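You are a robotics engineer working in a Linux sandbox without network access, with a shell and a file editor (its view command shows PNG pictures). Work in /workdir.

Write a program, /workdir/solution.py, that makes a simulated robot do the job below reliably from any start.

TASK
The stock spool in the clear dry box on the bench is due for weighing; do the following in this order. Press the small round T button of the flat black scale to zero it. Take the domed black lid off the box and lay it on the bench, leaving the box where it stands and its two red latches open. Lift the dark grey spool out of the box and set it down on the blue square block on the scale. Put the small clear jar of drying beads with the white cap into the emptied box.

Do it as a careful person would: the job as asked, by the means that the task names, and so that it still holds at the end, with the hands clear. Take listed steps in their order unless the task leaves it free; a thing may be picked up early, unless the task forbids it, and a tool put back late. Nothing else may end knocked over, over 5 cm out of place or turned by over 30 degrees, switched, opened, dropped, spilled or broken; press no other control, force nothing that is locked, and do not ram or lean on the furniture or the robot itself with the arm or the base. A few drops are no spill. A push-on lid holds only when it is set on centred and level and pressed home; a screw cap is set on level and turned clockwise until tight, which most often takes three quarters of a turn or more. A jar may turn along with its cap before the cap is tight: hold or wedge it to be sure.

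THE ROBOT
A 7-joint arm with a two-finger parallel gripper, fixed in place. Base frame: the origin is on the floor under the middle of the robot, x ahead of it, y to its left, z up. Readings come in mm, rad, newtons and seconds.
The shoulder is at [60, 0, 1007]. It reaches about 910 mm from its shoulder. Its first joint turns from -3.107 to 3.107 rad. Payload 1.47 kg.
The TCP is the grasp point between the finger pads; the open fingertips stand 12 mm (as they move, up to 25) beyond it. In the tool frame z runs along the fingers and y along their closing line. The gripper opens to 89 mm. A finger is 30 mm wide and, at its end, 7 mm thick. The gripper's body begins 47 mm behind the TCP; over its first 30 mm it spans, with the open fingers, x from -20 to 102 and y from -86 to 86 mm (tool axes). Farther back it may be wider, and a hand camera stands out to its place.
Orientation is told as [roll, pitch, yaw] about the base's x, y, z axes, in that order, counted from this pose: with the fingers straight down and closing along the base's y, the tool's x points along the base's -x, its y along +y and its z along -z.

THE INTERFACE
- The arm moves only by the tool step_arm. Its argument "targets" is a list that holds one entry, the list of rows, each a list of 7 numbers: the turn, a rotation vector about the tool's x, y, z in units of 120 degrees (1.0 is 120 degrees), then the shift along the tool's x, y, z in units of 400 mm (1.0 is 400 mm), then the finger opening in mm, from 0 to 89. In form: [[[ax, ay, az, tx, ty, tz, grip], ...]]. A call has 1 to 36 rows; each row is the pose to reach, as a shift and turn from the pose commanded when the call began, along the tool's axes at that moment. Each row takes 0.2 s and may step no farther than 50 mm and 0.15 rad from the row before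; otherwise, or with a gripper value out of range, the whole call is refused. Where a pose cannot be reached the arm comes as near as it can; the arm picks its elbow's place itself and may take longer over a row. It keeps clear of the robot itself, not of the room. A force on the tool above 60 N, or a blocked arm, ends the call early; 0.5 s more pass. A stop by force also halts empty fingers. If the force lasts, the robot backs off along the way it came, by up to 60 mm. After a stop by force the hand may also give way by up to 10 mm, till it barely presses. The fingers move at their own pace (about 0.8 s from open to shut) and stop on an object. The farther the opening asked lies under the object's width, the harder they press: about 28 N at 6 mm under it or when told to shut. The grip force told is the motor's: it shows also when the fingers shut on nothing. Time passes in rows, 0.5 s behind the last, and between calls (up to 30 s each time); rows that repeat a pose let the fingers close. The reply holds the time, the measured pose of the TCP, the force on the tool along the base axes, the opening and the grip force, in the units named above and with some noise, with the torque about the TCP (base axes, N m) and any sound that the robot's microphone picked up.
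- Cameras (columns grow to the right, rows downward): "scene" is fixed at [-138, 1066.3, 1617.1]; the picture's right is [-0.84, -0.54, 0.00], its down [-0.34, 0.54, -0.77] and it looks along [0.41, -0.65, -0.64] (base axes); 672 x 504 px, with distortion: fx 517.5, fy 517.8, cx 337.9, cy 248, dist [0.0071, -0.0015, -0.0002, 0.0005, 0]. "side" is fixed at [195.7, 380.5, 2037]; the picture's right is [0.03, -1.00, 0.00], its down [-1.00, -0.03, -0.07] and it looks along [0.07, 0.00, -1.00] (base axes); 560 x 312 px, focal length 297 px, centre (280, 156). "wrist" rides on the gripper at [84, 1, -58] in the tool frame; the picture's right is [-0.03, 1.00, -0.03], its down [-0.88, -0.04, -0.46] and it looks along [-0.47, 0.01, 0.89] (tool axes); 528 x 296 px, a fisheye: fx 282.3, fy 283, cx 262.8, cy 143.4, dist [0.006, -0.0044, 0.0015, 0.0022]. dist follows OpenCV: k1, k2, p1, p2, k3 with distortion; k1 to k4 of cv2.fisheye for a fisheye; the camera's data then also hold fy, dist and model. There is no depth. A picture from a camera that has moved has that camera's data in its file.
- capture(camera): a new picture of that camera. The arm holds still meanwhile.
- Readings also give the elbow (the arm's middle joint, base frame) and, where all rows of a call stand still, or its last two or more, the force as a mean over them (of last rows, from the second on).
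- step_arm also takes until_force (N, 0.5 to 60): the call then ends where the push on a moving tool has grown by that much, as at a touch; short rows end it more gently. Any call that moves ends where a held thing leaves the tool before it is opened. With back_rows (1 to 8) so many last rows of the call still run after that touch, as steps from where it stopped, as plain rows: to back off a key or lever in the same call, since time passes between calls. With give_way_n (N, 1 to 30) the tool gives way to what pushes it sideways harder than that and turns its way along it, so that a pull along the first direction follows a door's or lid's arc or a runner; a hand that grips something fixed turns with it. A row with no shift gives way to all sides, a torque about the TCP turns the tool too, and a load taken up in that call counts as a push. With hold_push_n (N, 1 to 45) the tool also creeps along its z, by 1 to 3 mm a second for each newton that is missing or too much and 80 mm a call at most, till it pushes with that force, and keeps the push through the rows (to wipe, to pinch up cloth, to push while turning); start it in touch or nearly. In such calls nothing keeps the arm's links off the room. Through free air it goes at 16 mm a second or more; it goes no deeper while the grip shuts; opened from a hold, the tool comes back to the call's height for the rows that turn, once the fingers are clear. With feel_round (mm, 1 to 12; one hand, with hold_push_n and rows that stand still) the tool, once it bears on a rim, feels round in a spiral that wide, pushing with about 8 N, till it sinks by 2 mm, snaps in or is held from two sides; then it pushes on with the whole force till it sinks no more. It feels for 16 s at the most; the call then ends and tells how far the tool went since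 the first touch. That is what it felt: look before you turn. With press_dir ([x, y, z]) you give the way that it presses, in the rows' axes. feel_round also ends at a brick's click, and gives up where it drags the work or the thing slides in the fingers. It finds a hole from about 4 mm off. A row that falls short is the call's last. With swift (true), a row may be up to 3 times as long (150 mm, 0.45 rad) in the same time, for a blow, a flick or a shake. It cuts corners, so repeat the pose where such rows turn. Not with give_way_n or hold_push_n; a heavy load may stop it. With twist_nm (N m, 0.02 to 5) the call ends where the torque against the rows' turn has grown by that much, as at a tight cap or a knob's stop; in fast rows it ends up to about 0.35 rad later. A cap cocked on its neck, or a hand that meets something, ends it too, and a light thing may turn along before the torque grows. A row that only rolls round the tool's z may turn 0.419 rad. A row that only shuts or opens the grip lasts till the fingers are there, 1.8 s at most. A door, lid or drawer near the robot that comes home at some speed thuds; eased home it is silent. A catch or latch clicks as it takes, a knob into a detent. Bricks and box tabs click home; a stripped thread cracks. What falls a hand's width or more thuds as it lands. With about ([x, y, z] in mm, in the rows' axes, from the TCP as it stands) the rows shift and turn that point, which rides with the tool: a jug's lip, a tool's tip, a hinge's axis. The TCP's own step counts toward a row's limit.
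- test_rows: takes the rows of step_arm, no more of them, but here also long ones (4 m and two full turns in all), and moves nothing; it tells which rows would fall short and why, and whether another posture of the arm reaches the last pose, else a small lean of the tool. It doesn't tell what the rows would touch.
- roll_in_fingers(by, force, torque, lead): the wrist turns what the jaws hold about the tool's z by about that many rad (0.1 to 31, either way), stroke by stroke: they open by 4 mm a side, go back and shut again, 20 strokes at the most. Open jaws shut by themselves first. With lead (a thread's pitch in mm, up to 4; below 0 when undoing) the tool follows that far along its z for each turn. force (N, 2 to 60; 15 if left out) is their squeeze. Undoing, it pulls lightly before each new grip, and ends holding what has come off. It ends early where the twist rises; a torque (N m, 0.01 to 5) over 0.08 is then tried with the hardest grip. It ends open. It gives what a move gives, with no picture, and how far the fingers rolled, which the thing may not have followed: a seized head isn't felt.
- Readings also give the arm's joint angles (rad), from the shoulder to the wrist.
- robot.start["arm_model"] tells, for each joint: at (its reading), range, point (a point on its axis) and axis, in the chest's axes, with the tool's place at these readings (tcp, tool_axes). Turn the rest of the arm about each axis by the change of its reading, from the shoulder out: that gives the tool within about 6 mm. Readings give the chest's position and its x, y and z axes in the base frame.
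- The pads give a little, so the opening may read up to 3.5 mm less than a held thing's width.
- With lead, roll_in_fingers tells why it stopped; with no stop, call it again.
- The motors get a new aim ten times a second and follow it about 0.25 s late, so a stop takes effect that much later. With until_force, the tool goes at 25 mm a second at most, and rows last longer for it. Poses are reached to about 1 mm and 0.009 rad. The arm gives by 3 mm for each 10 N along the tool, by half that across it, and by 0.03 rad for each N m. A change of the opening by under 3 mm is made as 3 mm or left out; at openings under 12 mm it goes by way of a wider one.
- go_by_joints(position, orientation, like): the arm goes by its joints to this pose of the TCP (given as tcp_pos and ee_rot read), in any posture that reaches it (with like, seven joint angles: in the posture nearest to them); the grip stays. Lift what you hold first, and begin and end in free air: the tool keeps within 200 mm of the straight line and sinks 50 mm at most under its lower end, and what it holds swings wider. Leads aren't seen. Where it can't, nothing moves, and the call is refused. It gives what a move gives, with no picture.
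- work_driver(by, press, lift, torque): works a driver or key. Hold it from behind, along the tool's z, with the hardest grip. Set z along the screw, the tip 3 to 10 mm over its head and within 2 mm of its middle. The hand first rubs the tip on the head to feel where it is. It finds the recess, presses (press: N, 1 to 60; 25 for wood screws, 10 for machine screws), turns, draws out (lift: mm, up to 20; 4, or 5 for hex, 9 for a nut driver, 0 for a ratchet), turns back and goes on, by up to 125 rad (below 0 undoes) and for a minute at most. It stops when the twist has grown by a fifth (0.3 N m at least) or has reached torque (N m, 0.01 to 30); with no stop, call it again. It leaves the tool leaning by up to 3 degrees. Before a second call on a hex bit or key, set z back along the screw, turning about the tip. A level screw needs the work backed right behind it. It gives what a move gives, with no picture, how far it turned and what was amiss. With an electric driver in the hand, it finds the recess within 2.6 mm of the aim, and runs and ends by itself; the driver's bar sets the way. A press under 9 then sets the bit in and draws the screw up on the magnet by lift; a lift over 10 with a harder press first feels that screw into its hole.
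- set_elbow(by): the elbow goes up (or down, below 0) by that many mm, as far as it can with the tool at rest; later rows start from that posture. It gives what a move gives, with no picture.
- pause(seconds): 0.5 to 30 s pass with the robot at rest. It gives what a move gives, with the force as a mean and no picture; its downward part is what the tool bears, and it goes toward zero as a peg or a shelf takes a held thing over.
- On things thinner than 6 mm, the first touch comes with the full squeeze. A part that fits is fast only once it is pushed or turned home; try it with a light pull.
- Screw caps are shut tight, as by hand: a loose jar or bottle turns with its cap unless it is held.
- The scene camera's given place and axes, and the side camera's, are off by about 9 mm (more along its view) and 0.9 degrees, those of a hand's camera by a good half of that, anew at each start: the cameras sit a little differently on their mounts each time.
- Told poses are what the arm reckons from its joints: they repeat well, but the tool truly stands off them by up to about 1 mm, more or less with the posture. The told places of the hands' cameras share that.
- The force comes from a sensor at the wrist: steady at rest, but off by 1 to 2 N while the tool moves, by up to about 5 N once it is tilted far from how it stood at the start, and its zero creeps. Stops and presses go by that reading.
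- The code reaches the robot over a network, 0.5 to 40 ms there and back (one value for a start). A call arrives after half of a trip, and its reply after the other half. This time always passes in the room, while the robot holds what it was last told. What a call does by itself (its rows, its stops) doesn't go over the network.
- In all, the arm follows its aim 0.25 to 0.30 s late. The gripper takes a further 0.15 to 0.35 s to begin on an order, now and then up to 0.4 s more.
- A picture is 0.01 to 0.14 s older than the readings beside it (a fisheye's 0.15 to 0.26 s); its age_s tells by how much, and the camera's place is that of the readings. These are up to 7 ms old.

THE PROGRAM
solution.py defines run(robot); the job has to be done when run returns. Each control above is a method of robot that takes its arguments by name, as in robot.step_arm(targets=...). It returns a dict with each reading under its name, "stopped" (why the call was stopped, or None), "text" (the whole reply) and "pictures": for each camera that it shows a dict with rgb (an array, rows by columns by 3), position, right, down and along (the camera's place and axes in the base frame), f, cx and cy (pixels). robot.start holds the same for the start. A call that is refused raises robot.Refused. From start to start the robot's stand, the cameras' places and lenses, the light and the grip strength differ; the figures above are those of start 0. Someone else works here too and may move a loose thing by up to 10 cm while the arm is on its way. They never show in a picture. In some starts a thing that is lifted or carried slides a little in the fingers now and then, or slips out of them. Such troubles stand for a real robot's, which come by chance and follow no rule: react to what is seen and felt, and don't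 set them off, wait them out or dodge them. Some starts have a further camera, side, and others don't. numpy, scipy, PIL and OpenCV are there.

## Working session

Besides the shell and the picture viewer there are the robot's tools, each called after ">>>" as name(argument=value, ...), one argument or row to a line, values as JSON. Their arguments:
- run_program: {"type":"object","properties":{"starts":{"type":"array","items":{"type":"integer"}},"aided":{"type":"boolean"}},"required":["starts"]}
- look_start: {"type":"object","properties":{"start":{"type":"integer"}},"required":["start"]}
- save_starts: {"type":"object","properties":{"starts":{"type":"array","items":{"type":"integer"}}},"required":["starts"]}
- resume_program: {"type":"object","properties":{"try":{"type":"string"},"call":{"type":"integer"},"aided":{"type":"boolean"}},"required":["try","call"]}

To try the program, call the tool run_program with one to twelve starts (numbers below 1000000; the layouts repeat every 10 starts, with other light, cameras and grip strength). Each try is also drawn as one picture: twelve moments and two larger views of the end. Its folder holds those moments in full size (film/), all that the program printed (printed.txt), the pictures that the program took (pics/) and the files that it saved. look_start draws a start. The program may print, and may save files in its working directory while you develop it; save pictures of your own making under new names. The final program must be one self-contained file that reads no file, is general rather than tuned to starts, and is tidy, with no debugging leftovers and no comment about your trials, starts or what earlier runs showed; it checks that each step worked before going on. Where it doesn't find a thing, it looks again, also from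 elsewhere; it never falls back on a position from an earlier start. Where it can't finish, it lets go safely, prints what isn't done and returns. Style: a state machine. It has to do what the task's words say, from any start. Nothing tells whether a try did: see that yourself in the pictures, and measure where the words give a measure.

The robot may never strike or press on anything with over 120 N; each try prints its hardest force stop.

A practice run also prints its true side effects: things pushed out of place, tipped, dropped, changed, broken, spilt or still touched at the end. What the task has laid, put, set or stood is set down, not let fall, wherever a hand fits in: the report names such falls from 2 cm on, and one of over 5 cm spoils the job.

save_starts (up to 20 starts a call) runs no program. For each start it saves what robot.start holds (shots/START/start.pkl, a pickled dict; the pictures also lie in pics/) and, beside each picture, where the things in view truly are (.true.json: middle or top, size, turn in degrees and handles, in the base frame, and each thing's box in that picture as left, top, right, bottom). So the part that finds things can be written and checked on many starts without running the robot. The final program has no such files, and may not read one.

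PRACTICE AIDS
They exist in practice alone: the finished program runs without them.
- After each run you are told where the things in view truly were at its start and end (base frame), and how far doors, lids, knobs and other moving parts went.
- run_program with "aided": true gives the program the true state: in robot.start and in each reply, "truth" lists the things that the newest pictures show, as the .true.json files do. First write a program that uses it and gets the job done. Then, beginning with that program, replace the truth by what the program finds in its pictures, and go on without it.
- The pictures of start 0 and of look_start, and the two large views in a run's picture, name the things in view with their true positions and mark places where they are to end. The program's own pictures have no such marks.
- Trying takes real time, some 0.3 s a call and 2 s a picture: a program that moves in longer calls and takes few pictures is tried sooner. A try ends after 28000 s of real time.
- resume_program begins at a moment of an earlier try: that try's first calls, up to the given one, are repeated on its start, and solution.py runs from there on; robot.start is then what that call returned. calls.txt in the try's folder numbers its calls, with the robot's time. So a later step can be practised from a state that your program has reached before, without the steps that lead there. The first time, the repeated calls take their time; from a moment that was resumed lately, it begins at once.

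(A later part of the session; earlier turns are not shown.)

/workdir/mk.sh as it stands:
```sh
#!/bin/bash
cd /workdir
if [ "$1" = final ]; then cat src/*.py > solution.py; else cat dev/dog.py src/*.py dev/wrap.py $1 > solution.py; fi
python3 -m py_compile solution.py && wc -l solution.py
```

```bash
cd /workdir && cat src/3_things.py
```

```text
# ------------------------------------------------------------------ the things

def slab(half_x, half_y, corner, bottom, top):
    """The corners of an upright block with rounded edges."""
    a = np.linspace(0, math.pi / 2, 9)
    quarter = np.c_[half_x - corner * (1 - np.cos(a)), half_y - corner * (1 - np.sin(a))]
    return np.array([(sx * x, sy * y, z) for z in (bottom, top)
                     for sx in (-1, 1) for sy in (-1, 1) for x, y in quarter])


def drum(radius, bottom, top):
    return slab(radius, radius, radius, bottom, top)


def open_latch(side):
    """A latch: two arms, a bridge and a hook, folded out by 60 degrees."""
    hinge = Pose.level([0, 0, 0], side).times(Pose(np.array([0, 57, 168]), turn([-60 * DEG, 0, 0])))
    blocks = (((13, 24), (1.8, 5), (0, 38)), ((-24, -13), (1.8, 5), (0, 38)),
              ((-13, 13), (1.8, 5), (25, 38)), ((-24, 24), (-9.5, 1.5), (30.5, 40)))
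    return [Part(hinge.place(list(itertools.product(*block))), "red") for block in blocks]


# Scale, block and box have their origins on the bench and x along their length.
SCALE_TOP, BLOCK_TOP, BOX_RIM, BOX_FLOOR = 18, 48, 174, 10
DISPLAY = np.array([-86.0, 0.0, SCALE_TOP])
BUTTON = np.array([-86.0, -55.0, 21.0])
SCALE = [Part(slab(109, 84.4, 20, 12, SCALE_TOP), "dark"),
         Part(slab(12.3, 30.2, 0.1, 0, 0.5) + DISPLAY, "display", 1)]
BLOCK = [Part(slab(55, 55, 13, SCALE_TOP, BLOCK_TOP - 1), "blue")]
BOX = open_latch(0) + open_latch(math.pi)

# The lid's origin is under the middle of its rim; x points to the filament port on its dome.
PORT = np.array([84.5, 0.0, 61.5])
LID_ROLLS = (0, 180, 102, -102)
LID = [Part(slab(120.5, 56.5, 22, 0, 5), "dark"),
       Part(np.array([(135 * math.sin(a), y, 135 * math.cos(a) - 80)
                      for a in np.linspace(-0.92, 0.92, 25) for y in (-45.5, 45.5)]), "dark")]

# The spool's origin is its middle, and y its axle.
SPOOL_RADIUS, SPOOL_WIDTH, SPOOL_IN_BOX = 100, 66, 108
SPOOL = [Part(drum(*size)[:, [0, 2, 1]], "dark") for size in ((100, -33, -30), (100, 30, 33), (87, -30, 30))]

# The jar's origin is the middle of its cap's top.
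JAR_HEIGHT, JAR_RADIUS, CAP_WIDTH = 132, 40, 68
CAP = [Part(np.r_[drum(34, -16, -2), drum(33, -1, 0)], "white")]
JAR = [Part(drum(JAR_RADIUS, -JAR_HEIGHT, 0), "white")]


def bulk(shape, pose):
    return [pose.place(part.points * 1.03) for part in shape]


def corners(shape):
    return np.concatenate([part.points for part in shape])


def resting(shape, place, yaw, roll=0):
    """The pose in which a shape, rolled about its length by so many degrees, rests on this place."""
    axes = turn(UP * yaw) @ turn([roll * DEG, 0, 0])
    points = corners(shape) @ axes.T
    return Pose(place - at_height((points.min(0) + points.max(0)) / 2, points[:, 2].min()), axes)


def facing_away(pose):
    """Of the two ways round that look alike, the one with x pointing away from the robot."""
    return pose if pose.R[:, 0] @ flat(pose.p) > 0 else pose.spun(math.pi)


def find_block(view, bench, covers=()):
    blue = patches(view, "blue", (20, 45), bench + BLOCK_TOP - 6, (95, 175), (55, 150))
    return best_of((fit(BLOCK, Pose.level(at_height(patch.p, bench), patch.yaw + spin), [view], covers=covers)
                    for patch in blue for spin in (0, -0.5, 0.5)), 0.75)


def find_scale(view, bench):
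    block = find_block(view, bench)
    if block is None:
        return None
    fits = []
    for patch in patches(view, "display", range(35, 130, 10), bench + SCALE_TOP, (52, 70), (18, 32)):
        if norm(flat(patch.p - block.p)) < 220:
            across = toward(patch.yaw + math.pi / 2)
            back = across * np.sign(across @ (block.p - patch.p))
            guess = Pose.level(patch.p, heading(back)).times(Pose.level(-DISPLAY))
            fits.append(fit(SCALE, guess, [view], covers=bulk(BLOCK, block)))
    return best_of(fits, 0.65)


def find_box(view, bench):
    """The clear box is told by its two latches; what its lid could hide of them is left out."""
    red = patches(view, "red", (15, 35, 55), bench + BOX_RIM + 10, (36, 75), (6, 65))
    fits = []
    for a, b in itertools.combinations(red, 2):
        if 135 < norm(a.p - b.p) < 195:
            guess = Pose.level(at_height((a.p + b.p) / 2, bench), heading(a.p - b.p) + math.pi / 2)
            for _ in range(2):
                found = fit(BOX, facing_away(guess), [view], covers=bulk(LID, guess.shifted(UP * BOX_RIM)))
                guess = found.pose
            fits.append(found)
    return best_of(fits, 0.6)


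def blackness(view, covers):
    """1 where the picture is black or dark grey, 0 where it is not, and a half where it can't tell."""
    colourless = (abs(view.shade("blue") - 5) < 40) & (view.shade("green") < 14)
    black = np.where(view.clear(), np.clip((view.shade("dark") + 125) / 30, 0, 1) * colourless, 0.5).astype(np.float32)
    for cover in covers:
        view.paint(black, cover, 0.5)
    return cv2.GaussianBlur(black, (0, 0), 2)


def dark_guesses(shape, rolls, views, around, covers):
    """The poses round a place on the bench in which a shape best fills a black region of all views."""
    blacks = [blackness(view, covers) for view in views]
    middle = corners(shape).mean(0)
    probes = corners(shape)[::len(corners(shape)) // 16] - middle
    shifts = np.mgrid[-360:361:15, -360:361:15, 0:1].reshape(3, -1).T[:, None]

    def black(points):
        return np.mean([sample(b, view.project(points)) for b, view in zip(blacks, views)], axis=(0, 2))

    def best_place(pose):
        likely = shifts[np.argsort(black(pose.place(middle) + shifts))[-300:]]
        inside, outside = (black(pose.place(middle + size * probes) + likely) for size in (0.8, 1.3))
        score = inside - 0.6 * outside
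        return Fit(pose.shifted(likely[np.argmax(score), 0]), score.max())

    guesses = []
    for height, roll in itertools.product(range(0, 201, 40), rolls):
        tries = [best_place(resting(shape, around + UP * height, yaw * DEG, roll)) for yaw in range(0, 180, 15)]
        guesses += ranked(tries)[:3]
    return [guess.pose for guess in ranked(guesses)]


def find_dark(shape, guesses, views, bench, covers):
    """The pose of a big black thing; covers are the other black things, against which it has no edge."""
    blacks, fits = [blackness(view, covers) for view in views], []
    for guess in guesses:
        for search in (20, 8):
            found = fit(shape, guess, views, LOOSE, search, covers)
            guess = found.pose
        points = guess.place(corners(shape))
        inside = 0.7 * points + 0.3 * points.mean(0)
        black = np.mean([sample(b, view.project(inside)) for b, view in zip(blacks, views)])
        height = points[:, 2].min() - bench
        if black > 0.55 and height > -10:
            fits.append(Fit(guess, found.score - 0.002 * min(abs(height), 50)))
    return best_of(fits, 0.55)


def cap_guesses(view, z):
    white = patches(view, "white", range(70, 180, 12), z - 4, (58, 95), (55, 84))
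    return [Pose.level(at_height(patch.p, z), heading(patch.p)) for patch in white]


def find_jar(view, bench):
    return best_of((fit(CAP, guess, [view], search=6) for guess in cap_guesses(view, bench + JAR_HEIGHT)), 0.75)


def find_port(view, near):
    """The top of the port's brass nut: a small bright patch with the black dome all round it."""
    shade, best, contrast = view.shade("brass"), None, 12
    for patch in patches(view, "brass", range(25, 170, 12), near[2], (7, 19), (6, 15)):
        if norm(patch.p - near) < 20:
            inner, outer = (sample(shade, view.project(patch.p + drum(r, 0, 0))) for r in (2, 13))
            if inner.mean() - 1.5 * np.percentile(outer, 85) > contrast:
                best, contrast = patch.p, inner.mean() - 1.5 * np.percentile(outer, 85)
    if best is None:
        return None
    return fit([Part(drum(5, -3, 0), "brass")], Pose.level(best), [view], search=4).pose.p


def reads_zero(view, scale):
    """Whether the number before the unit on the display is a single ring-shaped digit."""
    down, right = np.mgrid[-10.5:10.6:0.25, -28:28.1:0.25]
    grey = sample(view.shade("grey"), view.project(scale.place(DISPLAY - np.stack([down, right, 0 * down], -1))))
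    depth = cv2.morphologyEx(grey, cv2.MORPH_BLACKHAT, np.ones((61, 61)))
    ink = depth > np.maximum(0.55 * cv2.dilate(depth, np.ones((25, 31))), 0.2 * depth.max())
    columns = np.flatnonzero(ink.sum(0) > 3)
    if len(columns) < 20:
        return False
    number = ink[:, columns[0]:columns[np.argmax(np.diff(columns))] + 1]
    number = number[number.any(1)]
    height, width = number.shape
    middle = number[height // 3:2 * height // 3 + 1]
    return bool(0.45 * height < width < height and not middle[:, width // 2].any()
                and middle[:, :width // 2].any(1).all() and middle[:, width // 2:].any(1).all())


def bare_bench(views, marks, grid):
    """Which cells of a grid on the bench show bare wood; marks are points known to be on it."""
    votes, seen = np.zeros(grid.shape[:2]), np.zeros(grid.shape[:2])
    for view in views:
        known = marks[view.sees(marks)]
        if len(known) < 20:
            continue
        tone = np.log(cv2.GaussianBlur(view.rgb.astype(np.float32), (0, 0), 1.2) + 8)
        off = sample(tone, view.project(grid)) - np.median(sample(tone, view.project(known)), 0)
        light = off.mean(-1)
        edge = cv2.morphologyEx(light, cv2.MORPH_GRADIENT, np.ones((3, 3)))
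        visible = view.sees(grid)
        seen += visible
        votes += visible & (np.ptp(off, axis=-1) < 0.25) & (abs(light) < 0.45) & (edge < 0.2)
    return votes >= np.maximum(1, 0.3 * seen)
```

```bash
cd /workdir && cat src/4_arm.py
```

```text
# ------------------------------------------------------------------ the arm

SHOULDER = np.array([60.0, 0.0, 1007.0])
EASY_REACH = 630


class Trouble(Exception):
    """A step did not go as it should."""


class Slipped(Trouble):
    """The held thing is no longer in the fingers."""


def bearing(p):
    return heading(p - SHOULDER)


def twist(tool):
    """How far the hand is turned from facing away from the shoulder."""
    return wrap(heading(tool.R[:, 1]) + math.pi / 2 - bearing(tool.p))


def stretch(tool):
    """How far the wrist is from the shoulder with the tool in this pose."""
    d = tool.local(SHOULDER) + [0, 0, 247]
    return math.hypot(d[2], norm(d[:2]) - 76)


def within_reach(tool):
    """The pose, drawn toward the robot as far as it has to be."""
    poses = [tool.shifted(-toward(bearing(tool.p)) * d) for d in range(0, 300, 4)]
    return next((pose for pose in poses if stretch(pose) <= EASY_REACH), poses[-1])


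def hand_points(gap):
    """Points on the outside of fingers, camera and wrist at this opening, in the tool's axes."""
    sections = ((-20, (-15, 15), 24 + gap / 2), (-47, (-20, 20), 38 + gap / 2), (-77, (-25, 25), 35 + gap / 2),
                (-50, (60, 105), 25), (-110, (-42, 0, 42), 42), (-160, (-45, 0, 45), 45),
                (-210, (-50, 0, 50), 50), (-260, (-50, 0, 50), 50))
    return np.array([(x, y, z) for z, xs, half in sections for x in xs for y in np.linspace(-half, half, 7)])


def tips_at(point, axes, gap):
    """The tool pose that has the fingertips at this point."""
    return Pose(point - axes[:, 2] * fingertip(gap), axes)


class Arm:
    """Moves in the base frame, and keeps track of what the fingers hold."""

    def __init__(self, robot):
        self.robot = robot
        self.load = self.load_width = self.last_held = None
        self.read(robot.start)
        self.grip = min(89.0, round(self.gap))

    def read(self, reply):
        axes = Rotation.from_euler("xyz", reply["ee_rot"]).as_matrix() @ np.diag([-1.0, 1.0, -1.0])
        self.tool = Pose(np.array(reply["tcp_pos"], float), axes)
        self.gap, self.joints, self.reply = reply["finger_gap"], reply["joint angles"], reply
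        if self.load and ("left the tool" in (reply["stopped"] or "") or self.gap < self.load_width - 6):
            self.last_held, self.load = self.held(), None
            raise Slipped("it slipped out of the fingers")

    def wait(self, seconds):
        self.read(self.robot.pause(seconds=seconds))

    def go(self, goal, grip=None, step=40.0, hold=0, touch=None, exact=True):
        """A straight move.  With touch, it ends at that force and tells whether it did."""
        self.grip = self.grip if grip is None else grip
        options = {"until_force": float(touch)} if touch else {}
        for _ in range(12):
            shift, spin = self.tool.local(goal.p), turn_of(self.tool.R.T @ goal.R)
            count = max(1, math.ceil(norm(shift) / step), math.ceil(norm(spin) / min(0.14, step / 220)))
            shares = np.minimum(np.arange(1, count + hold + 1) / count, 1)[:36]
            rows = np.c_[np.outer(shares, np.r_[spin / (120 * DEG), shift / 400]), 0 * shares + self.grip]
            reply = self.robot.step_arm(targets=[rows.tolist()], **options)
            self.read(reply)
            if reply["stopped"] and not touch:
                raise Trouble("the arm was stopped: " + reply["stopped"])
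            if reply["stopped"]:
                return True
            short = any("out of reach" in key for key in reply)
            if short and exact and norm(goal.p - self.tool.p) > 6:
                raise Trouble("a pose was out of reach")
            if short or count + hold <= 36:
                break
        return False

    def settle(self, goal, exact=True):
        """Takes up what a long move left over, and lets the camera's picture catch up."""
        self.go(goal, step=10, hold=1, exact=exact)

    def swing_to(self, goal, grip=None, step=40.0):
        """A move that goes round the robot rather than past it, and never winds the wrist up."""
        begin, arc = self.tool, bearing(goal.p) - bearing(self.tool.p)
        yaw = arc + twist(goal) - twist(begin)
        lean = turn_of(begin.R.T @ turn(-UP * yaw) @ goal.R)
        legs = math.ceil(max(abs(arc) / (45 * DEG), abs(yaw) / (120 * DEG), 1))
        for share in np.arange(1, legs) / legs:
            p = (1 - share) * (begin.p - SHOULDER) + share * turn(-UP * arc) @ (goal.p - SHOULDER)
            axes = turn(UP * share * yaw) @ begin.R @ turn(share * lean)
            self.go(Pose(SHOULDER + turn(UP * share * arc) @ p, axes), grip, step, exact=False)
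        self.go(goal, grip, step, exact=False)

    def unwind(self):
        """Brings the elbow back into the upright plane through shoulder and hand."""
        like = [bearing(self.tool.p), -0.5, 0.0, 1.9, 0.0, 1.1, 0.0]
        self.read(self.robot.go_by_joints(position=self.reply["tcp_pos"], orientation=self.reply["ee_rot"], like=like))

    def rise(self, z):
        """Straight up to this height, then nearer to the robot if the reach runs out."""
        for height in (min(z, self.tool.p[2] + 60), z):
            if height > self.tool.p[2] + 10:
                self.go(within_reach(Pose(at_height(self.tool.p, height), self.tool.R)), step=25, exact=False)

    def take(self, thing, width):
        """Shuts the fingers on a thing at that pose, and checks that they hold its width."""
        opening = self.grip
        self.go(self.tool, grip=max(0, width - 16), hold=3)
        if abs(self.gap - width) > 5:
            self.go(self.tool, grip=opening, hold=2)
            raise Trouble("the fingers did not shut on it")
        self.load, self.load_width = self.tool.inverse().times(thing), self.gap

    def release(self):
        self.load = None
        self.go(self.tool, grip=min(89, self.load_width + 13), hold=3)
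        self.go(self.tool.shifted(UP * 30), step=8)

    def held(self):
        return self.tool.times(self.load)

    def holding_at(self, pose):
        """The tool pose that has the held thing at this pose."""
        return pose.times(self.load.inverse())

    def carry(self, pose, step=20.0, touch=None):
        return self.go(self.holding_at(pose), step=step, touch=touch)

    def lower(self, pose, force, slack):
        """Lowers the held thing till it rests; true if that is at most slack above this pose."""
        below = pose.shifted(-UP * (8 + 0.3 * force))
        for extra in (0, 1, 2):
            if not self.carry(below, step=2.5, touch=force + extra):
                return False
            if self.held().p[2] < pose.p[2] + slack:
                return True
        return False
```

```bash
cd /workdir && head -c 29000 src/5_job.py
```

```text
# ------------------------------------------------------------------ the bench

Thing = namedtuple("Thing", "name find top distance")
THE_SCALE = Thing("scale", find_scale, SCALE_TOP, 330)
THE_BOX = Thing("box", find_box, BOX_RIM, 240)
THE_JAR = Thing("jar", find_jar, JAR_HEIGHT, 240)
DarkThing = namedtuple("DarkThing", "name shape rolls")
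THE_LID = DarkThing("lid", LID, LID_ROLLS)
THE_SPOOL = DarkThing("spool", SPOOL, (0, 90))
CRUISE = 285


class Bench:
    """What is known of the bench and the things on it, and the ways of looking at them."""

    def __init__(self, robot, arm):
        self.robot, self.arm = robot, arm
        self.mount_error = np.zeros(6)
        self.camera = arm.tool.inverse().times(self.view_of(robot.start).pose)
        scene = robot.start["pictures"]["scene"]
        eye, along = np.array(scene["position"], float), np.array(scene["along"], float)
        self.bearing = bearing(eye + along * (SHOULDER[2] - 150 - eye[2]) / min(along[2], -0.1))
        self.z = self.marks = None
        self.views, self.where = [], {}

    def view_of(self, reply):
        return View(reply["pictures"]["wrist"], self.arm.tool, self.arm.gap, self.mount_error)

    def look(self):
        return self.view_of(self.robot.capture(camera="wrist"))

    def travel(self, goal, grip, exact=True):
        """Takes the empty hand over everything on the bench to this pose."""
        arm = self.arm
        if self.z is not None and norm(flat(goal.p - arm.tool.p)) > 120:
            arm.rise(self.z + CRUISE)
            if goal.p[2] < self.z + CRUISE - 30:
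                arm.swing_to(within_reach(Pose(at_height(goal.p, self.z + CRUISE), goal.R)), grip)
        arm.swing_to(goal, grip)
        arm.settle(goal, exact)

    def stand_back(self, azimuth, distance=440, lean=38 * DEG):
        place = SHOULDER + toward(np.clip(azimuth, -98 * DEG, 98 * DEG)) * distance + UP * 275
        self.travel(Pose(place, hand(azimuth, lean)), 89, exact=False)

    def overview(self, *stand):
        self.stand_back(*stand)
        return self.look()

    def look_at(self, point, distance, azimuth, slant=3 * DEG):
        """A view of a point, slanting from the vertical by at least that much."""
        if self.z is not None and abs(self.arm.joints[2]) > 0.9:
            self.stand_back(bearing(point))
            self.arm.unwind()
        azimuth = bearing(point) + np.clip(wrap(azimuth - bearing(point)), -75 * DEG, 75 * DEG)
        for extra in range(0, 26, 5):
            axes = hand(azimuth, self.camera.tilt + slant + extra * DEG)
            goal = Pose(point - axes @ self.camera.place([0, 0, distance]), axes)
            if stretch(goal) <= EASY_REACH or abs(slant) > 15 * DEG:
                break
        self.travel(within_reach(goal), 89, exact=False)
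        return self.look()

    def survey(self):
        """Calibrates the camera, finds the bench's height and sees roughly where things are."""
        side = 1 if wrap(bearing(self.arm.tool.p) - self.bearing) > 0 else -1
        views = [self.overview(self.bearing + side * k * 20 * DEG) for k in (2, 1, 0, -1, -2)]
        points = rough_bench(match_views(views))
        if len(points) < 30:
            self.bearing = (self.bearing + 150 * DEG) % math.pi - math.pi / 2
            raise Trouble("the bench was not found")
        middle = np.median(points, axis=0)
        self.bearing = bearing(middle)
        middle = at_height(SHOULDER + toward(self.bearing) * 590, middle[2])
        for azimuth, slant in ((-70, 22), (-45, -22), (45, -22), (75, 22)):
            views.append(self.look_at(middle, 440, self.bearing + side * azimuth * DEG, slant * DEG))
        self.mount_error, self.marks = calibrate(views, match_views(views))
        if len(self.marks) < 60 or abs(self.marks[0, 2] - middle[2]) > 50:
            self.mount_error = np.zeros(6)
            raise Trouble("the bench's height is not certain")
        self.z, self.views = self.marks[0, 2], views
        for thing in (THE_SCALE, THE_BOX, THE_JAR):
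            self.where[thing.name] = self.agreed([thing.find(view, self.z) for view in views])

    @staticmethod
    def agreed(poses):
        """The pose that most of these sightings share, if two of them do."""
        poses = [pose for pose in poses if pose]
        votes = [sum(norm(a.p - b.p) < 10 for b in poses) for a in poses]
        return poses[int(np.argmax(votes))] if poses and max(votes) > 1 else None

    def search(self, thing, first):
        """Looks along the bench for a thing, beginning in this direction."""
        sightings = []
        for offset, distance, lean in ((0, 440, 38), (12, 520, 45), (-12, 520, 45), (30, 440, 38), (50, 440, 38),
                                       (70, 440, 38), (-30, 440, 38), (-50, 440, 38), (-70, 440, 38)):
            sightings.append(thing.find(self.overview(first + offset * DEG, distance, lean * DEG), self.z))
            if self.agreed(sightings):
                return self.agreed(sightings)
        raise Trouble(f"the {thing.name} was not found")

    def locate(self, thing):
        """A thing's pose from a fresh view straight above it, and that view."""
        guess = self.where.get(thing.name) or self.search(thing, self.bearing)
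        for attempt in range(4):
            view = self.look_at(at_height(guess.p, self.z + thing.top), thing.distance,
                                guess.yaw, (3 + 3 * attempt) * DEG)
            found = thing.find(view, self.z)
            self.where[thing.name] = found or self.search(thing, bearing(guess.p))
            if found and norm(found.p - guess.p) < 25:
                return found, view
            guess = self.where[thing.name]
        raise Trouble(f"the {thing.name} was not seen clearly")

    def seek(self, thing):
        """The pose of a black thing that may lie any way up, from two close views, and those views."""
        covers = [solid for name, shape in (("scale", SCALE), ("lid", LID), ("spool", SPOOL))
                  if name != thing.name and name in self.where for solid in bulk(shape, self.where[name])]
        guess = last = self.where[thing.name]
        for attempt, offset in enumerate((None, 0, -20, 20)):
            if offset is not None:
                azimuth = bearing(last.p) + offset * DEG
                views = [self.overview(azimuth + k * 16 * DEG, 440 + 20 * attempt) for k in (1, 0, -1)]
                around = at_height(SHOULDER + toward(azimuth) * 650, self.z)
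                guesses = dark_guesses(thing.shape, thing.rolls, views, around, covers)
                guess = find_dark(thing.shape, guesses, views, self.z, covers) or guesses[0]
            point = at_height(guess.p, np.clip(guess.p[2] - 40, self.z + 45, self.z + 170))
            side = 1 if bearing(point) < bearing(self.where["box"].p) + 5 * DEG else -1
            aside = self.look_at(point, 400, bearing(point) + side * 75 * DEG, 28 * DEG)
            views = [self.look_at(point, 380, facing_away(guess).yaw), aside]
            self.where["box"] = find_box(views[0], self.z) or self.where["box"]
            guesses = [Pose(at_height(guess.p, z), guess.R @ turn([flip, 0, 0]))
                       for z in np.arange(guess.p[2], self.z - 25, -30) for flip in (0, math.pi)]
            found = find_dark(thing.shape, guesses, views, self.z, covers)
            if found:
                found = Pose.level(found.p, found.yaw) if found.tilt < 5 * DEG else found
                self.where[thing.name] = facing_away(found)
                return self.where[thing.name], views
        raise Trouble(f"the {thing.name} was not found")

    def confirm(self, shape, pose, freedom=STANDING, covers=()):
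        """A last look from close by: the pose made exact, provided that the thing is still there."""
        found = fit(shape, pose, [self.look()], freedom, 12, covers, in_sight=0.25)
        if found.score < 0.55 or norm(flat(found.pose.p - pose.p)) > 10:
            raise Trouble("it is no longer where it was seen")
        return found.pose

    def obstacles(self, *but):
        """What stands on the bench, as upright blocks: a level frame and two opposite corners in it."""
        solids = {"box": slab(120, 67, 1, 0, BOX_RIM + 2), "latches": corners(BOX), "lid": corners(LID),
                  "scale": slab(110, 85, 1, 0, BLOCK_TOP), "spool": corners(SPOOL), "jar": corners(JAR)}
        for name, points in solids.items():
            pose = self.where.get("box" if name == "latches" else name)
            if pose and name not in but:
                frame = Pose.level(at_height(pose.p, self.z), pose.yaw)
                points = frame.local(pose.place(points))
                yield frame, flat(points.min(0)), points.max(0)

    def clearance(self, points, *but):
        """How far each of these points is from the nearest thing on the bench."""
        return np.min([norm(frame.local(points) - np.clip(frame.local(points), low, high), axis=-1)
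                       for frame, low, high in self.obstacles(*but)], axis=0)

    def room(self, tool, gap, but):
        """How far the hand, in this pose and with this opening, is from the bench and the other things."""
        points = tool.place(hand_points(gap))
        return min(self.clearance(points, but).min(), points[:, 2].min() - self.z)

    def awkwardness(self, tool, gap, but):
        """Near zero for a tool pose that is in reach, clear of things and easy on the wrist."""
        return (2 * max(0, stretch(tool) - EASY_REACH) + max(0, 12 - self.room(tool, gap, but)) ** 2
                + abs(twist(tool)) + 100 * max(0, abs(twist(tool)) - 110 * DEG))

    def lifted_clear(self, tool, gap, but):
        """The tool pose, raised as far as it has to be to touch nothing."""
        poses = [tool.shifted(UP * d) for d in range(0, 300, 10)]
        return next((pose for pose in poses if self.room(pose, gap, but) > 8), poses[-1])

    def free_spot(self, name, shape, pose, tool):
        """A resting pose shifted to bare bench nearby, with room for the tool that holds the thing."""
        level = Pose.level(at_height(pose.p, self.z), pose.yaw)
        points = level.local(pose.place(corners(shape)))
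        half_x, half_y, _ = np.ptp(points, axis=0) / 2
        cell, frame = 5, Pose(level.place(flat(points.min(0) + points.max(0)) / 2), level.R)
        x, y = np.mgrid[-550:551:cell, -550:551:cell]
        grid = frame.place(np.stack([x, y, 0 * x], -1))
        feet = [other.place(list(itertools.product(*zip(low, high)))) for other, low, high in self.obstacles()]
        known = frame.local(np.concatenate([self.marks] + feet))[:, 1::-1]
        top = cv2.fillConvexPoly(np.zeros(x.shape, np.uint8), cv2.convexHull(np.int32((known + 550) / cell)), 1)
        gaps = self.clearance(grid, name)

        def share(cells, margin):
            size = [2 * math.ceil((half + margin) / cell) + 1 for half in (half_y, half_x)]
            return cv2.blur(cells.astype(np.float32), size)

        cost = (2e4 * share(top == 0, 0) + 2e4 * share(gaps < 15, 0) + 800 * share(gaps < 70, 0)
                + 5e3 * share(~bare_bench(self.views, self.marks, grid) & (top > 0), 12)
                + 0.3 * np.hypot(x, y) + 3 * np.maximum(0, norm(flat(grid - SHOULDER), axis=-1) - 640))
        cost, shifts = cost[::2, ::2].ravel(), (grid - frame.p)[::2, ::2].reshape(-1, 3)
        best = min(np.argsort(cost)[:800],
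                   key=lambda k: cost[k] + 20 * self.awkwardness(tool.shifted(shifts[k]), self.arm.gap + 13, name))
        return pose.shifted(shifts[best])


# ------------------------------------------------------------------ the job

class State(Enum):
    SURVEY = auto()
    PRESS_TARE = auto()
    CHECK_ZERO = auto()
    FIND_LID = auto()
    GRIP_LID = auto()
    GRIP_UPSET_LID = auto()
    LAY_LID = auto()
    FIND_SPOOL = auto()
    GRIP_SPOOL = auto()
    SET_SPOOL = auto()
    FIND_JAR = auto()
    GRIP_JAR = auto()
    STAGE_JAR = auto()
    RESEAT_JAR = auto()
    STOW_JAR = auto()
    DONE = auto()


STEPS = ((State.CHECK_ZERO, "zeroing the scale"), (State.LAY_LID, "laying the lid on the bench"),
         (State.SET_SPOOL, "setting the spool on the block"), (State.STOW_JAR, "putting the jar into the box"))
MOST_VISITS = 6
TARE_FORCES = (11, 16, 22, 29, 37, 45)
JAR_LEAN = 21 * DEG


def jar_hold(azimuth, lean):
    return tips_at(3 * toward(azimuth) - 16 * UP, hand(azimuth, lean), CAP_WIDTH)


class Job:
    """One method for each state; it gives the next state.

    The FIND states look where a thing is.  They lead on to the next step once it is where it belongs,
    so they serve as the check after it was put down and as the way back after it slipped.
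    """

    def __init__(self, robot):
        self.arm = Arm(robot)
        self.bench = Bench(robot, self.arm)
        self.where = self.bench.where
        self.visits = Counter()
        self.taken, self.taken_from, self.set_down = None, None, set()

    def survey(self):
        self.bench.survey()
        return State.PRESS_TARE

    # -- the scale

    def press_tare(self):
        arm, bench = self.arm, self.bench
        scale, _ = bench.locate(THE_SCALE)
        button = scale.place(BUTTON)
        axes = min((hand(bearing(button), lean * DEG) for lean in (0, 15, 30)),
                   key=lambda a: max(EASY_REACH, stretch(tips_at(button + UP * 60, a, 0))))
        above = tips_at(button + UP * 60, axes, 0)
        bench.travel(above, grip=0)
        scale = self.where["scale"] = bench.confirm(SCALE, scale)
        touching = tips_at(scale.place(BUTTON), axes, 0)
        force = TARE_FORCES[self.visits[State.CHECK_ZERO]]
        arm.go(touching.shifted(UP * 12), step=12)
        pressed = arm.go(touching.shifted(-UP * (10 + 0.6 * force)), step=1.5, touch=force)
        arm.go(above, step=20, hold=1)
        if not pressed:
            raise Trouble("the button was not felt")
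        return State.CHECK_ZERO

    def check_zero(self):
        scale = self.where["scale"]
        for elsewhere in (False, True):
            self.arm.wait(2.5)
            view = self.bench.look_at(scale.place(DISPLAY), 230, scale.yaw) if elsewhere else self.bench.look()
            if reads_zero(view, fit(SCALE, scale, [view]).pose):
                return State.FIND_LID
        return State.PRESS_TARE

    # -- the lid

    def find_lid(self):
        bench = self.bench
        if "lid" not in self.where:
            self.where["lid"] = bench.locate(THE_BOX)[0].shifted(UP * BOX_RIM)
        lid, _ = bench.seek(THE_LID)
        points = lid.place(corners(LID))
        if points[:, 2].min() < bench.z + 15 and bench.clearance(points, "lid", "latches").min() > 0:
            if "lid" in self.set_down:
                return State.FIND_SPOOL
            if self.visits[State.FIND_LID] == MOST_VISITS:
                print("The lid fell onto the bench and could not be set down anew.")
                return State.FIND_SPOOL
        return State.GRIP_LID if lid.tilt < 55 * DEG else State.GRIP_UPSET_LID

    def grip_lid(self):
        """The dome is too wide for the jaws, so the lid is taken by its filament port.

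        Fingers that lie along the dome cover the port's whole length; from the side they cover less.
        """
        def behind(tool):
            return tool.shifted(UP * 65 - 75 * unit(flat(tool.R[:, 2])))

        def cost(tool):
            return (bench.awkwardness(tool, 24, "lid") + 0.2 * bench.awkwardness(behind(tool), 24, "lid")
                    + 3 * self.where["lid"].local(tool.p)[2])

        arm, bench = self.arm, self.bench
        holds = [tips_at(PORT + beyond * toward(side * a * DEG) - depth * UP, hand(side * a * DEG, lean * DEG), 13)
                 for a, lean, beyond, depth in ((0, 47, 21.5, 33), (45, 50, 9, 13), (70, 55, 9, 12), (110, 55, 9, 12))
                 for side in (1, -1)]
        for lid in (self.where["lid"], self.where["lid"].spun(math.pi)):
            port, grip = lid.place(PORT), min((lid.times(hold) for hold in holds), key=cost)
            bench.travel(bench.lifted_clear(behind(grip), 24, "lid"), grip=24, exact=False)
            seen = find_port(bench.look(), port)
            if seen is not None:
                break
        else:
            raise Trouble("the lid's port was not seen")
        lid, grip = lid.shifted(seen - port), grip.shifted(seen - port)
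        self.need_room(grip, 24, "lid")
        self.close_in(grip, lid.R[:, 2] * 40, slack=4)
        self.take("lid", lid, 13)
        arm.carry(lid.shifted(UP * 12), step=1.5)
        return State.LAY_LID

    def grip_upset_lid(self):
        """A lid on its back is taken by a wall, and one on its side across its height."""
        lid = self.where["lid"]
        holds = [(180, (x, y, 18), 13) for x in (0, -45, 45) for y in (50, -50)]
        holds += [(90, (0, 30, 28), 56), (-90, (0, -30, 28), 56)]
        grips = [(lid.times(tips_at(np.array(tip), turn([-roll * DEG, 0, 0]) @ hand(a, lean * DEG), width)), width)
                 for roll, tip, width in holds for a in (0, math.pi) for lean in (0, 25, 45)]
        grip, width = min((g for g in grips if g[0].R[2, 2] < -0.5),
                          key=lambda g: self.bench.awkwardness(g[0], g[1] + 28, "lid") + 0.3 * norm(g[0].p - lid.p))
        self.need_room(grip, width + 28, "lid")
        self.bench.travel(grip.shifted(-60 * grip.R[:, 2]), grip=width + 28)
        self.close_in(grip, -35 * grip.R[:, 2], slack=6)
        self.take("lid", lid, width)
        self.arm.carry(lid.shifted(UP * 12), step=3)
        return State.LAY_LID

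    def lay_lid(self):
        self.where["spool"] = self.where["box"].shifted(UP * SPOOL_IN_BOX)
        self.set_aside("lid", LID, LID_ROLLS)
        return State.FIND_LID

    # -- the spool

    def find_spool(self):
        bench = self.bench
        spool, views = bench.seek(THE_SPOOL)
        if "spool" in self.set_down:
            block = fit(BLOCK, self.where["block"], views[1:], covers=bulk(SPOOL, spool), in_sight=0.2)
            if block.score > 0.5 and norm(spool.p - block.pose.place(UP * (BLOCK_TOP + SPOOL_RADIUS))) < 35:
                return State.FIND_JAR
        if abs(spool.R[2, 1]) > 0.3:
            raise Trouble("the spool has fallen over")
        self.where["spool"] = facing_away(Pose.level(spool.p, heading(spool.R[:, 1]) - math.pi / 2))
        return State.GRIP_SPOOL

    def grip_spool(self):
        """By its two faces, with the fingertips just above the box's rim."""
        hold = tips_at(np.array([8.0, 0.0, 76.0]), hand(0, 34 * DEG), SPOOL_WIDTH)
        self.bench.travel(self.where["spool"].times(hold).shifted(UP * 45), grip=82)
        spool = self.where["spool"] = self.bench.confirm(SPOOL, self.where["spool"])
        self.close_in(spool.times(hold), UP * 35, slack=6)
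        self.take("spool", spool, SPOOL_WIDTH)
        self.arm.carry(spool.shifted(UP * 20), step=3)
        return State.SET_SPOOL

    def set_spool(self):
        arm, bench = self.arm, self.bench
        height = bench.z + 212 + SPOOL_RADIUS
        spool = Pose.level(at_height(arm.held().p, height), arm.held().yaw)
        arm.carry(spool, step=12)
        middle = at_height(self.where["scale"].place([35, 0, 0]), height)
        side = spool.R[:, 1] * np.sign(spool.R[:, 1] @ (self.where["box"].p - middle))
        for offset in (230, 330, 120):
            arm.go(within_reach(arm.holding_at(Pose(middle + side * offset, spool.R))), step=20, hold=3)
            block = find_block(bench.look(), bench.z, bulk(SPOOL, arm.held()))
            if block and norm(flat(block.p - middle)) < 150:
                break
        else:
            raise Trouble("the blue block was not found")
        self.where["block"] = block
        spot = Pose(at_height(block.p, bench.z + BLOCK_TOP + SPOOL_RADIUS), spool.R)
        arm.carry(spot.shifted(UP * 80))
        arm.carry(spot.shifted(UP * 30), step=12)
        if not arm.lower(spot, 10, slack=25):
            raise Trouble("the spool did not come to rest on the block")
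        self.put_down("spool")
        return State.FIND_SPOOL

    # -- the jar

    def find_jar(self):
        bench = self.bench
        box, view = bench.locate(THE_BOX)
        jar = best_of((fit(CAP, guess, [view], LOOSE, 6)
                       for guess in cap_guesses(view, bench.z + BOX_FLOOR + JAR_HEIGHT)), 0.75)
        if jar and np.all(abs(box.local(jar.p)) < (100, 30, BOX_RIM)):
            self.where["jar"] = jar
            return State.DONE if "jar" in self.set_down else State.RESEAT_JAR
        bench.locate(THE_JAR)
        return State.GRIP_JAR

    def grip_jar(self):
        """By its cap.  Only a hand that leans little fits into the box with it."""
        bench = self.bench
        jar = Pose.level(self.where["jar"].p, bearing(self.where["jar"].p))
        holds = [(lean, jar_hold(a * DEG, lean))
                 for lean in (JAR_LEAN, 35 * DEG, 50 * DEG, 62 * DEG) for a in range(-90, 91, 15)]
        lean, hold = min(holds, key=lambda h: 20 * h[0] + bench.awkwardness(jar.times(h[1]), 86, "jar"))
        back = -jar.times(hold).R[:, 2]
        bench.travel(jar.times(hold).shifted(back * 50), grip=86)
        jar = self.where["jar"] = Pose(bench.confirm(CAP, jar).p, jar.R)
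        self.close_in(jar.times(hold), back * 35, slack=4)
        self.take("jar", jar, CAP_WIDTH)
        self.arm.go(within_reach(self.arm.tool.shifted(UP * 25)), step=5)
        return State.STOW_JAR if lean == JAR_LEAN else State.STAGE_JAR

    def stage_jar(self):
        """Stands the jar where it can be taken with the grip that fits into the box."""
        self.set_aside("jar", JAR, (0,))
        return State.FIND_JAR

    def reseat_jar(self):
        """A jar that slipped into the box is taken once more and stood up straight."""
        arm, box = self.arm, self.where["box"]
        jar = Pose(self.where["jar"].p, box.R)
        grip = jar.times(jar_hold(math.pi / 2, JAR_LEAN))
        self.bench.travel(grip.shifted(UP * 90), grip=86)
        self.close_in(grip, UP * 50, slack=6)
        self.take("jar", jar, CAP_WIDTH)
        arm.carry(jar.shifted(UP * 25), step=3)
        if not arm.lower(jar, 4, slack=15):
            raise Trouble("the jar did not reach the box's floor")
        self.put_down("jar")
        return State.FIND_JAR

    def stow_jar(self):
        """The jar goes in with its foot tipped forward, so that its round edge leads it between the walls."""
        arm, bench = self.arm, self.bench
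        box = self.where["box"]

        def jar_at(along, foot, tip):
            grip_yaw = heading(arm.load.inverse().R[:, 1]) + math.pi / 2
            axes = turn([0, -tip * DEG, 0]) @ turn(UP * (math.pi / 2 - grip_yaw))
            return box.times(Pose(np.array([along, 0, foot]) + axes[:, 2] * JAR_HEIGHT, axes))

        jar = arm.held()
        side = np.clip(box.local(jar.p)[1], -150, 150)
        if abs(side) > 40:
            arm.go(within_reach(arm.holding_at(Pose(box.place([-50, side, 210 + JAR_HEIGHT]), jar.R))), step=15)
            arm.carry(jar_at(-40, 225, 16))
        arm.carry(jar_at(-10, 200, 16), step=10)
        arm.settle(arm.holding_at(jar_at(-10, 200, 16)))
        view = bench.look()
        jar = fit(CAP, arm.held(), [view], STANDING, 20, in_sight=0.25)
        arm.load = arm.tool.inverse().times(Pose(jar.pose.p, arm.held().R))
        body = [arm.held().place(drum(JAR_RADIUS + 3, -JAR_HEIGHT, 0))]
        box = self.where["box"] = bench.confirm(BOX, box, STANDING * [1, 1, 1, 1, 1, 0.003], body)
        arm.carry(jar_at(-10, 195, 16), step=5)
        if arm.carry(jar_at(-10, 150, 16), step=3, touch=4):
            raise Trouble("the jar caught on the box's rim")
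        arm.carry(jar_at(0, 60, 0), step=5, touch=4)
        if not arm.lower(jar_at(0, BOX_FLOOR, 0), 4, slack=18):
            raise Trouble("the jar did not reach the box's floor")
        self.put_down("jar")
        return State.FIND_JAR

    # -- shared by the steps

    def need_room(self, grip, gap, name):
        if self.bench.room(grip, gap, name) <= 0:
            raise Trouble(f"the hand has no room at the {name}")

    def close_in(self, grip, away, slack):
        """The last stretch to a grip, by feel."""
        self.arm.go(grip.shifted(away), step=8)
        for force in (3, 4.5):
            if not self.arm.go(grip, step=3, touch=force) or norm(self.arm.tool.p - grip.p) < slack:
                return
        self.arm.go(grip.shifted(away), step=8)
        raise Trouble("the fingers met something on their way in")

    def take(self, name, pose, width):
        self.arm.take(pose, width)
        self.taken, self.taken_from = name, pose
        self.set_down.discard(name)

    def put_down(self, name):
        self.where[name] = self.arm.held()
        self.set_down.add(name)
        self.arm.release()
        self.arm.rise(self.bench.z + CRUISE)

    def bring_over(self, spot, name):
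        """Carries the held thing to just above a resting pose; high up, if anything is in the way."""
        arm, bench, begin = self.arm, self.bench, self.arm.held().p
        way = np.linspace(at_height(begin, bench.z), at_height(spot.p, bench.z), 40)
        blocked = bench.clearance(way, name, "latches").min() < 5
        height = max(begin[2], spot.p[2] + (242 if blocked else 45))
        for place, step in ((begin, 10), (spot.p, 20)):
            arm.go(within_reach(arm.holding_at(Pose(at_height(place, height), spot.R))), step=step)
        arm.carry(spot.shifted(UP * 45))

    def set_aside(self, name, shape, rolls):
        """Sets the held thing down on bare bench, the same way up as it is held."""
        arm, bench, held = self.arm, self.bench, self.arm.held()
        below = at_height(held.place(corners(shape)).mean(0), bench.z)
        rest = min((resting(shape, below, held.yaw, roll) for roll in rolls), key=lambda r: norm(r.R - held.R))
        spot = bench.free_spot(name, shape, rest, arm.holding_at(rest))
        self.bring_over(spot, name)
        if not arm.lower(spot, 3, slack=18):
            raise Trouble(f"the {name} did not come to rest on the bench")
        self.put_down(name)

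    def after_trouble(self, state, trouble):
        """A thing that is still held is set down or carried anew; any other is looked for again."""
        if self.arm.load:
            return {"lid": State.LAY_LID, "spool": State.SET_SPOOL, "jar": State.STAGE_JAR}[self.taken]
        if isinstance(trouble, Slipped):
            self.where[self.taken] = self.arm.last_held
        finders = (State.FIND_JAR, State.FIND_SPOOL, State.FIND_LID)
        return next((finder for finder in finders if finder.value <= state.value), state)

    def let_go(self):
        """Lowers a thing that is still held till it rests, and opens the fingers."""
        arm = self.arm
        if arm.load:
            arm.go(Pose(at_height(arm.tool.p, self.bench.z + 30), arm.tool.R), step=4, touch=5, exact=False)
            arm.release()

    def withdraw(self):
        if self.bench.z is not None:
            self.arm.rise(self.bench.z + CRUISE + 30)


def run(robot):
    job = Job(robot)
    state, reason = State.SURVEY, "its check kept failing"
    while state is not State.DONE and job.visits[state] < MOST_VISITS:
        job.visits[state] += 1
        try:
            state = getattr(job, state.name.lower())()
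        except (Trouble, robot.Refused) as trouble:
            reason = str(trouble)
            state = job.after_trouble(state, trouble)
    for ending in (job.let_go, job.withdraw):
        with suppress(Trouble, robot.Refused):
            ending()
    undone = [text for last, text in STEPS if last.value >= state.value]
    if undone:
        print(f"Not done: {', '.join(undone)} ({reason}).")
```

```bash
cd /workdir && tail -c +29001 src/5_job.py
```

```text
(no output)
```

```bash
cd /workdir && ./mk.sh && cat dev/wrap.py dev/inj.py dev/dog.py tr.sh ih.sh; ls
```

```text
1345 solution.py

# ---- dev wrapper: logging only
import pickle as _pk, traceback as _tb
_run=run; _L=[]; _T={}; _OUT=[]; _S=['']; _J=[]
def _say(*a): _OUT.append(' '.join(str(x) for x in a))
_NAMES={'lid':'rear dry box lid','spool':'filament spool','jar':'desiccant jar','box':'rear dry box','block':'weighing riser','scale':'kitchen scale','latch':'rear dry box left latch'}
class _Rob:
    def __init__(s,r): s._r=r; s.start=r.start; s.Refused=r.Refused; s.n=0; s.last=r.start; s.prev={}
    def __getattr__(s,k):
        def f(**kw):
            r=getattr(s._r,k)(**kw); s.n+=1
            for t in r.get('truth') or []: _T[t['name']+('' if 'centre' in t else ' top')]=t
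            if k=='capture': _L.append((_S[0]+':%d'%s.n,kw['camera'],r,s.last)); _say('  ',s.n,'look')
            elif 'tcp_pos' in r:
                s.last=r; ex=''; a=_J[0].arm
                tool=Pose(np.array(r['tcp_pos']),Rotation.from_euler('xyz',r['ee_rot']).as_matrix()@np.diag([-1.,1,-1]))
                for n,full in _NAMES.items():
                    t=_T.get(full)
                    if not t: continue
                    c=np.array(t['centre']); key=np.r_[c,t.get('tilt',0)]
                    if a.load and n in _S[0]: ex+=f" [{n} in hand {np.round(tool.local(c))} tilt {t['tilt']}]"
                    elif n in s.prev and norm(key-s.prev[n])>1.9: ex+=f" <{n} moved {key[:3]-s.prev[n][:3]} tilt {key[3]}>"
                    elif n in s.prev: continue
                    s.prev[n]=key
                _say('  ',s.n,r['t'],np.round(r['tcp_pos']).astype(int),'st',round(stretch(tool)),'F',r['wrist_force'],'g',r['finger_gap'],'u%g'%kw['until_force'] if 'until_force' in kw else '',(r['stopped'] or '')[11:50],r.get('heard',''),' '.join('OUT OF REACH '+str(r[x])+str(r['joint angles']) for x in r if 'out of reach' in x),ex)
            return r
        return f
def _wrapstate(name):
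    g=getattr(Job,name)
    def f(self):
        _J[:]=[self]; _S[0]=name; _say('STATE',name)
        try: return g(self)
        except Exception as e: _say('TROUBLE',name,repr(e)); raise
    setattr(Job,name,f)
for _s in [x.name.lower() for x in State][:-1]+['withdraw']: _wrapstate(_s)
def run(robot):
    try: _run(_Rob(robot))
    except Exception: _say('CRASH',_tb.format_exc())
    finally:
        b=_J[0].bench
        _pk.dump(_L,open('log.pkl','wb')); _pk.dump((b.mount_error,b.marks),open('cal.pkl','wb')); open('trace.txt','w').write('\n'.join(_OUT)+'\n')
        print(' | '.join(x[:110] for x in _OUT if x.startswith(('TROUBLE','CRASH'))) or 'smooth')

# ---- dev: my own fault injection: open the fingers somewhere along a carry
_go=Arm.go; _I={'rng':None,'left':None,'busy':False}
_SPAN={'lid':(30,330),'spool':(20,720),'jar':(15,520)}
def _go2(self,goal,grip=None,step=40.0,hold=0,touch=None,exact=True):
    job=_J[0]
    if _I['rng'] is None: _I['rng']=np.random.default_rng(int(self.robot.start['pictures']['wrist']['rgb'].sum())+_SEED)
    if self.load and not touch and _DROPS.get(job.taken,0)>0:
        if _I['left'] is None: _I['left']=_I['rng'].uniform(*_SPAN[job.taken])
        d=norm(goal.p-self.tool.p)
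        if d>_I['left']:
            s=_I['left']/d; mid=Pose(self.tool.p+s*(goal.p-self.tool.p),self.tool.R@turn(s*turn_of(self.tool.R.T@goal.R)))
            _go(self,mid,grip,step,0,None,False); self.last_held,self.load=self.held(),None
            _go(self,self.tool,self.load_width+8,step,3); _DROPS[job.taken]-=1; _I['left']=None
            raise Slipped('injected')
        _I['left']-=d
    return _go(self,goal,grip,step,hold,touch,exact)
Arm.go=_go2
import threading as _th, os as _os
_t=_th.Timer(1200,lambda:_os._exit(3)); _t.daemon=True; _t.start()
#!/bin/bash
# tr.sh run pattern before max
grep -v ' look$' runs/$1/trace.txt | grep -m${4:-1} -B${3:-3} -A${5:-0} -E "$2" | sed 's/the force on the tool changed b\?y\? *//; s/  */ /g' | cut -c1-260
#!/bin/bash
# in-hand history: ih.sh runprefix thing
for d in runs/$1_*; do echo -n "${d#runs/}: "; grep -E "$2 in hand|TROUBLE" $d/trace.txt | sed -E 's/.* g ([0-9.]+) .*in hand \[([^]]*)\] tilt ([0-9]+).*/\2 t\3 g\1/; s/\. / /g; s/  */ /g; s/TROUBLE ([a-z_]+) .*/!\1/' | tr '\n' '|'; echo; done
__pycache__
c0.pkl
dev
ih.sh
mk.sh
mont.py
pics
pl.sh
runs
shots
solution.py
src
start0
t1.py
t2.py
tl.py
tr.sh
truth.py
v
```

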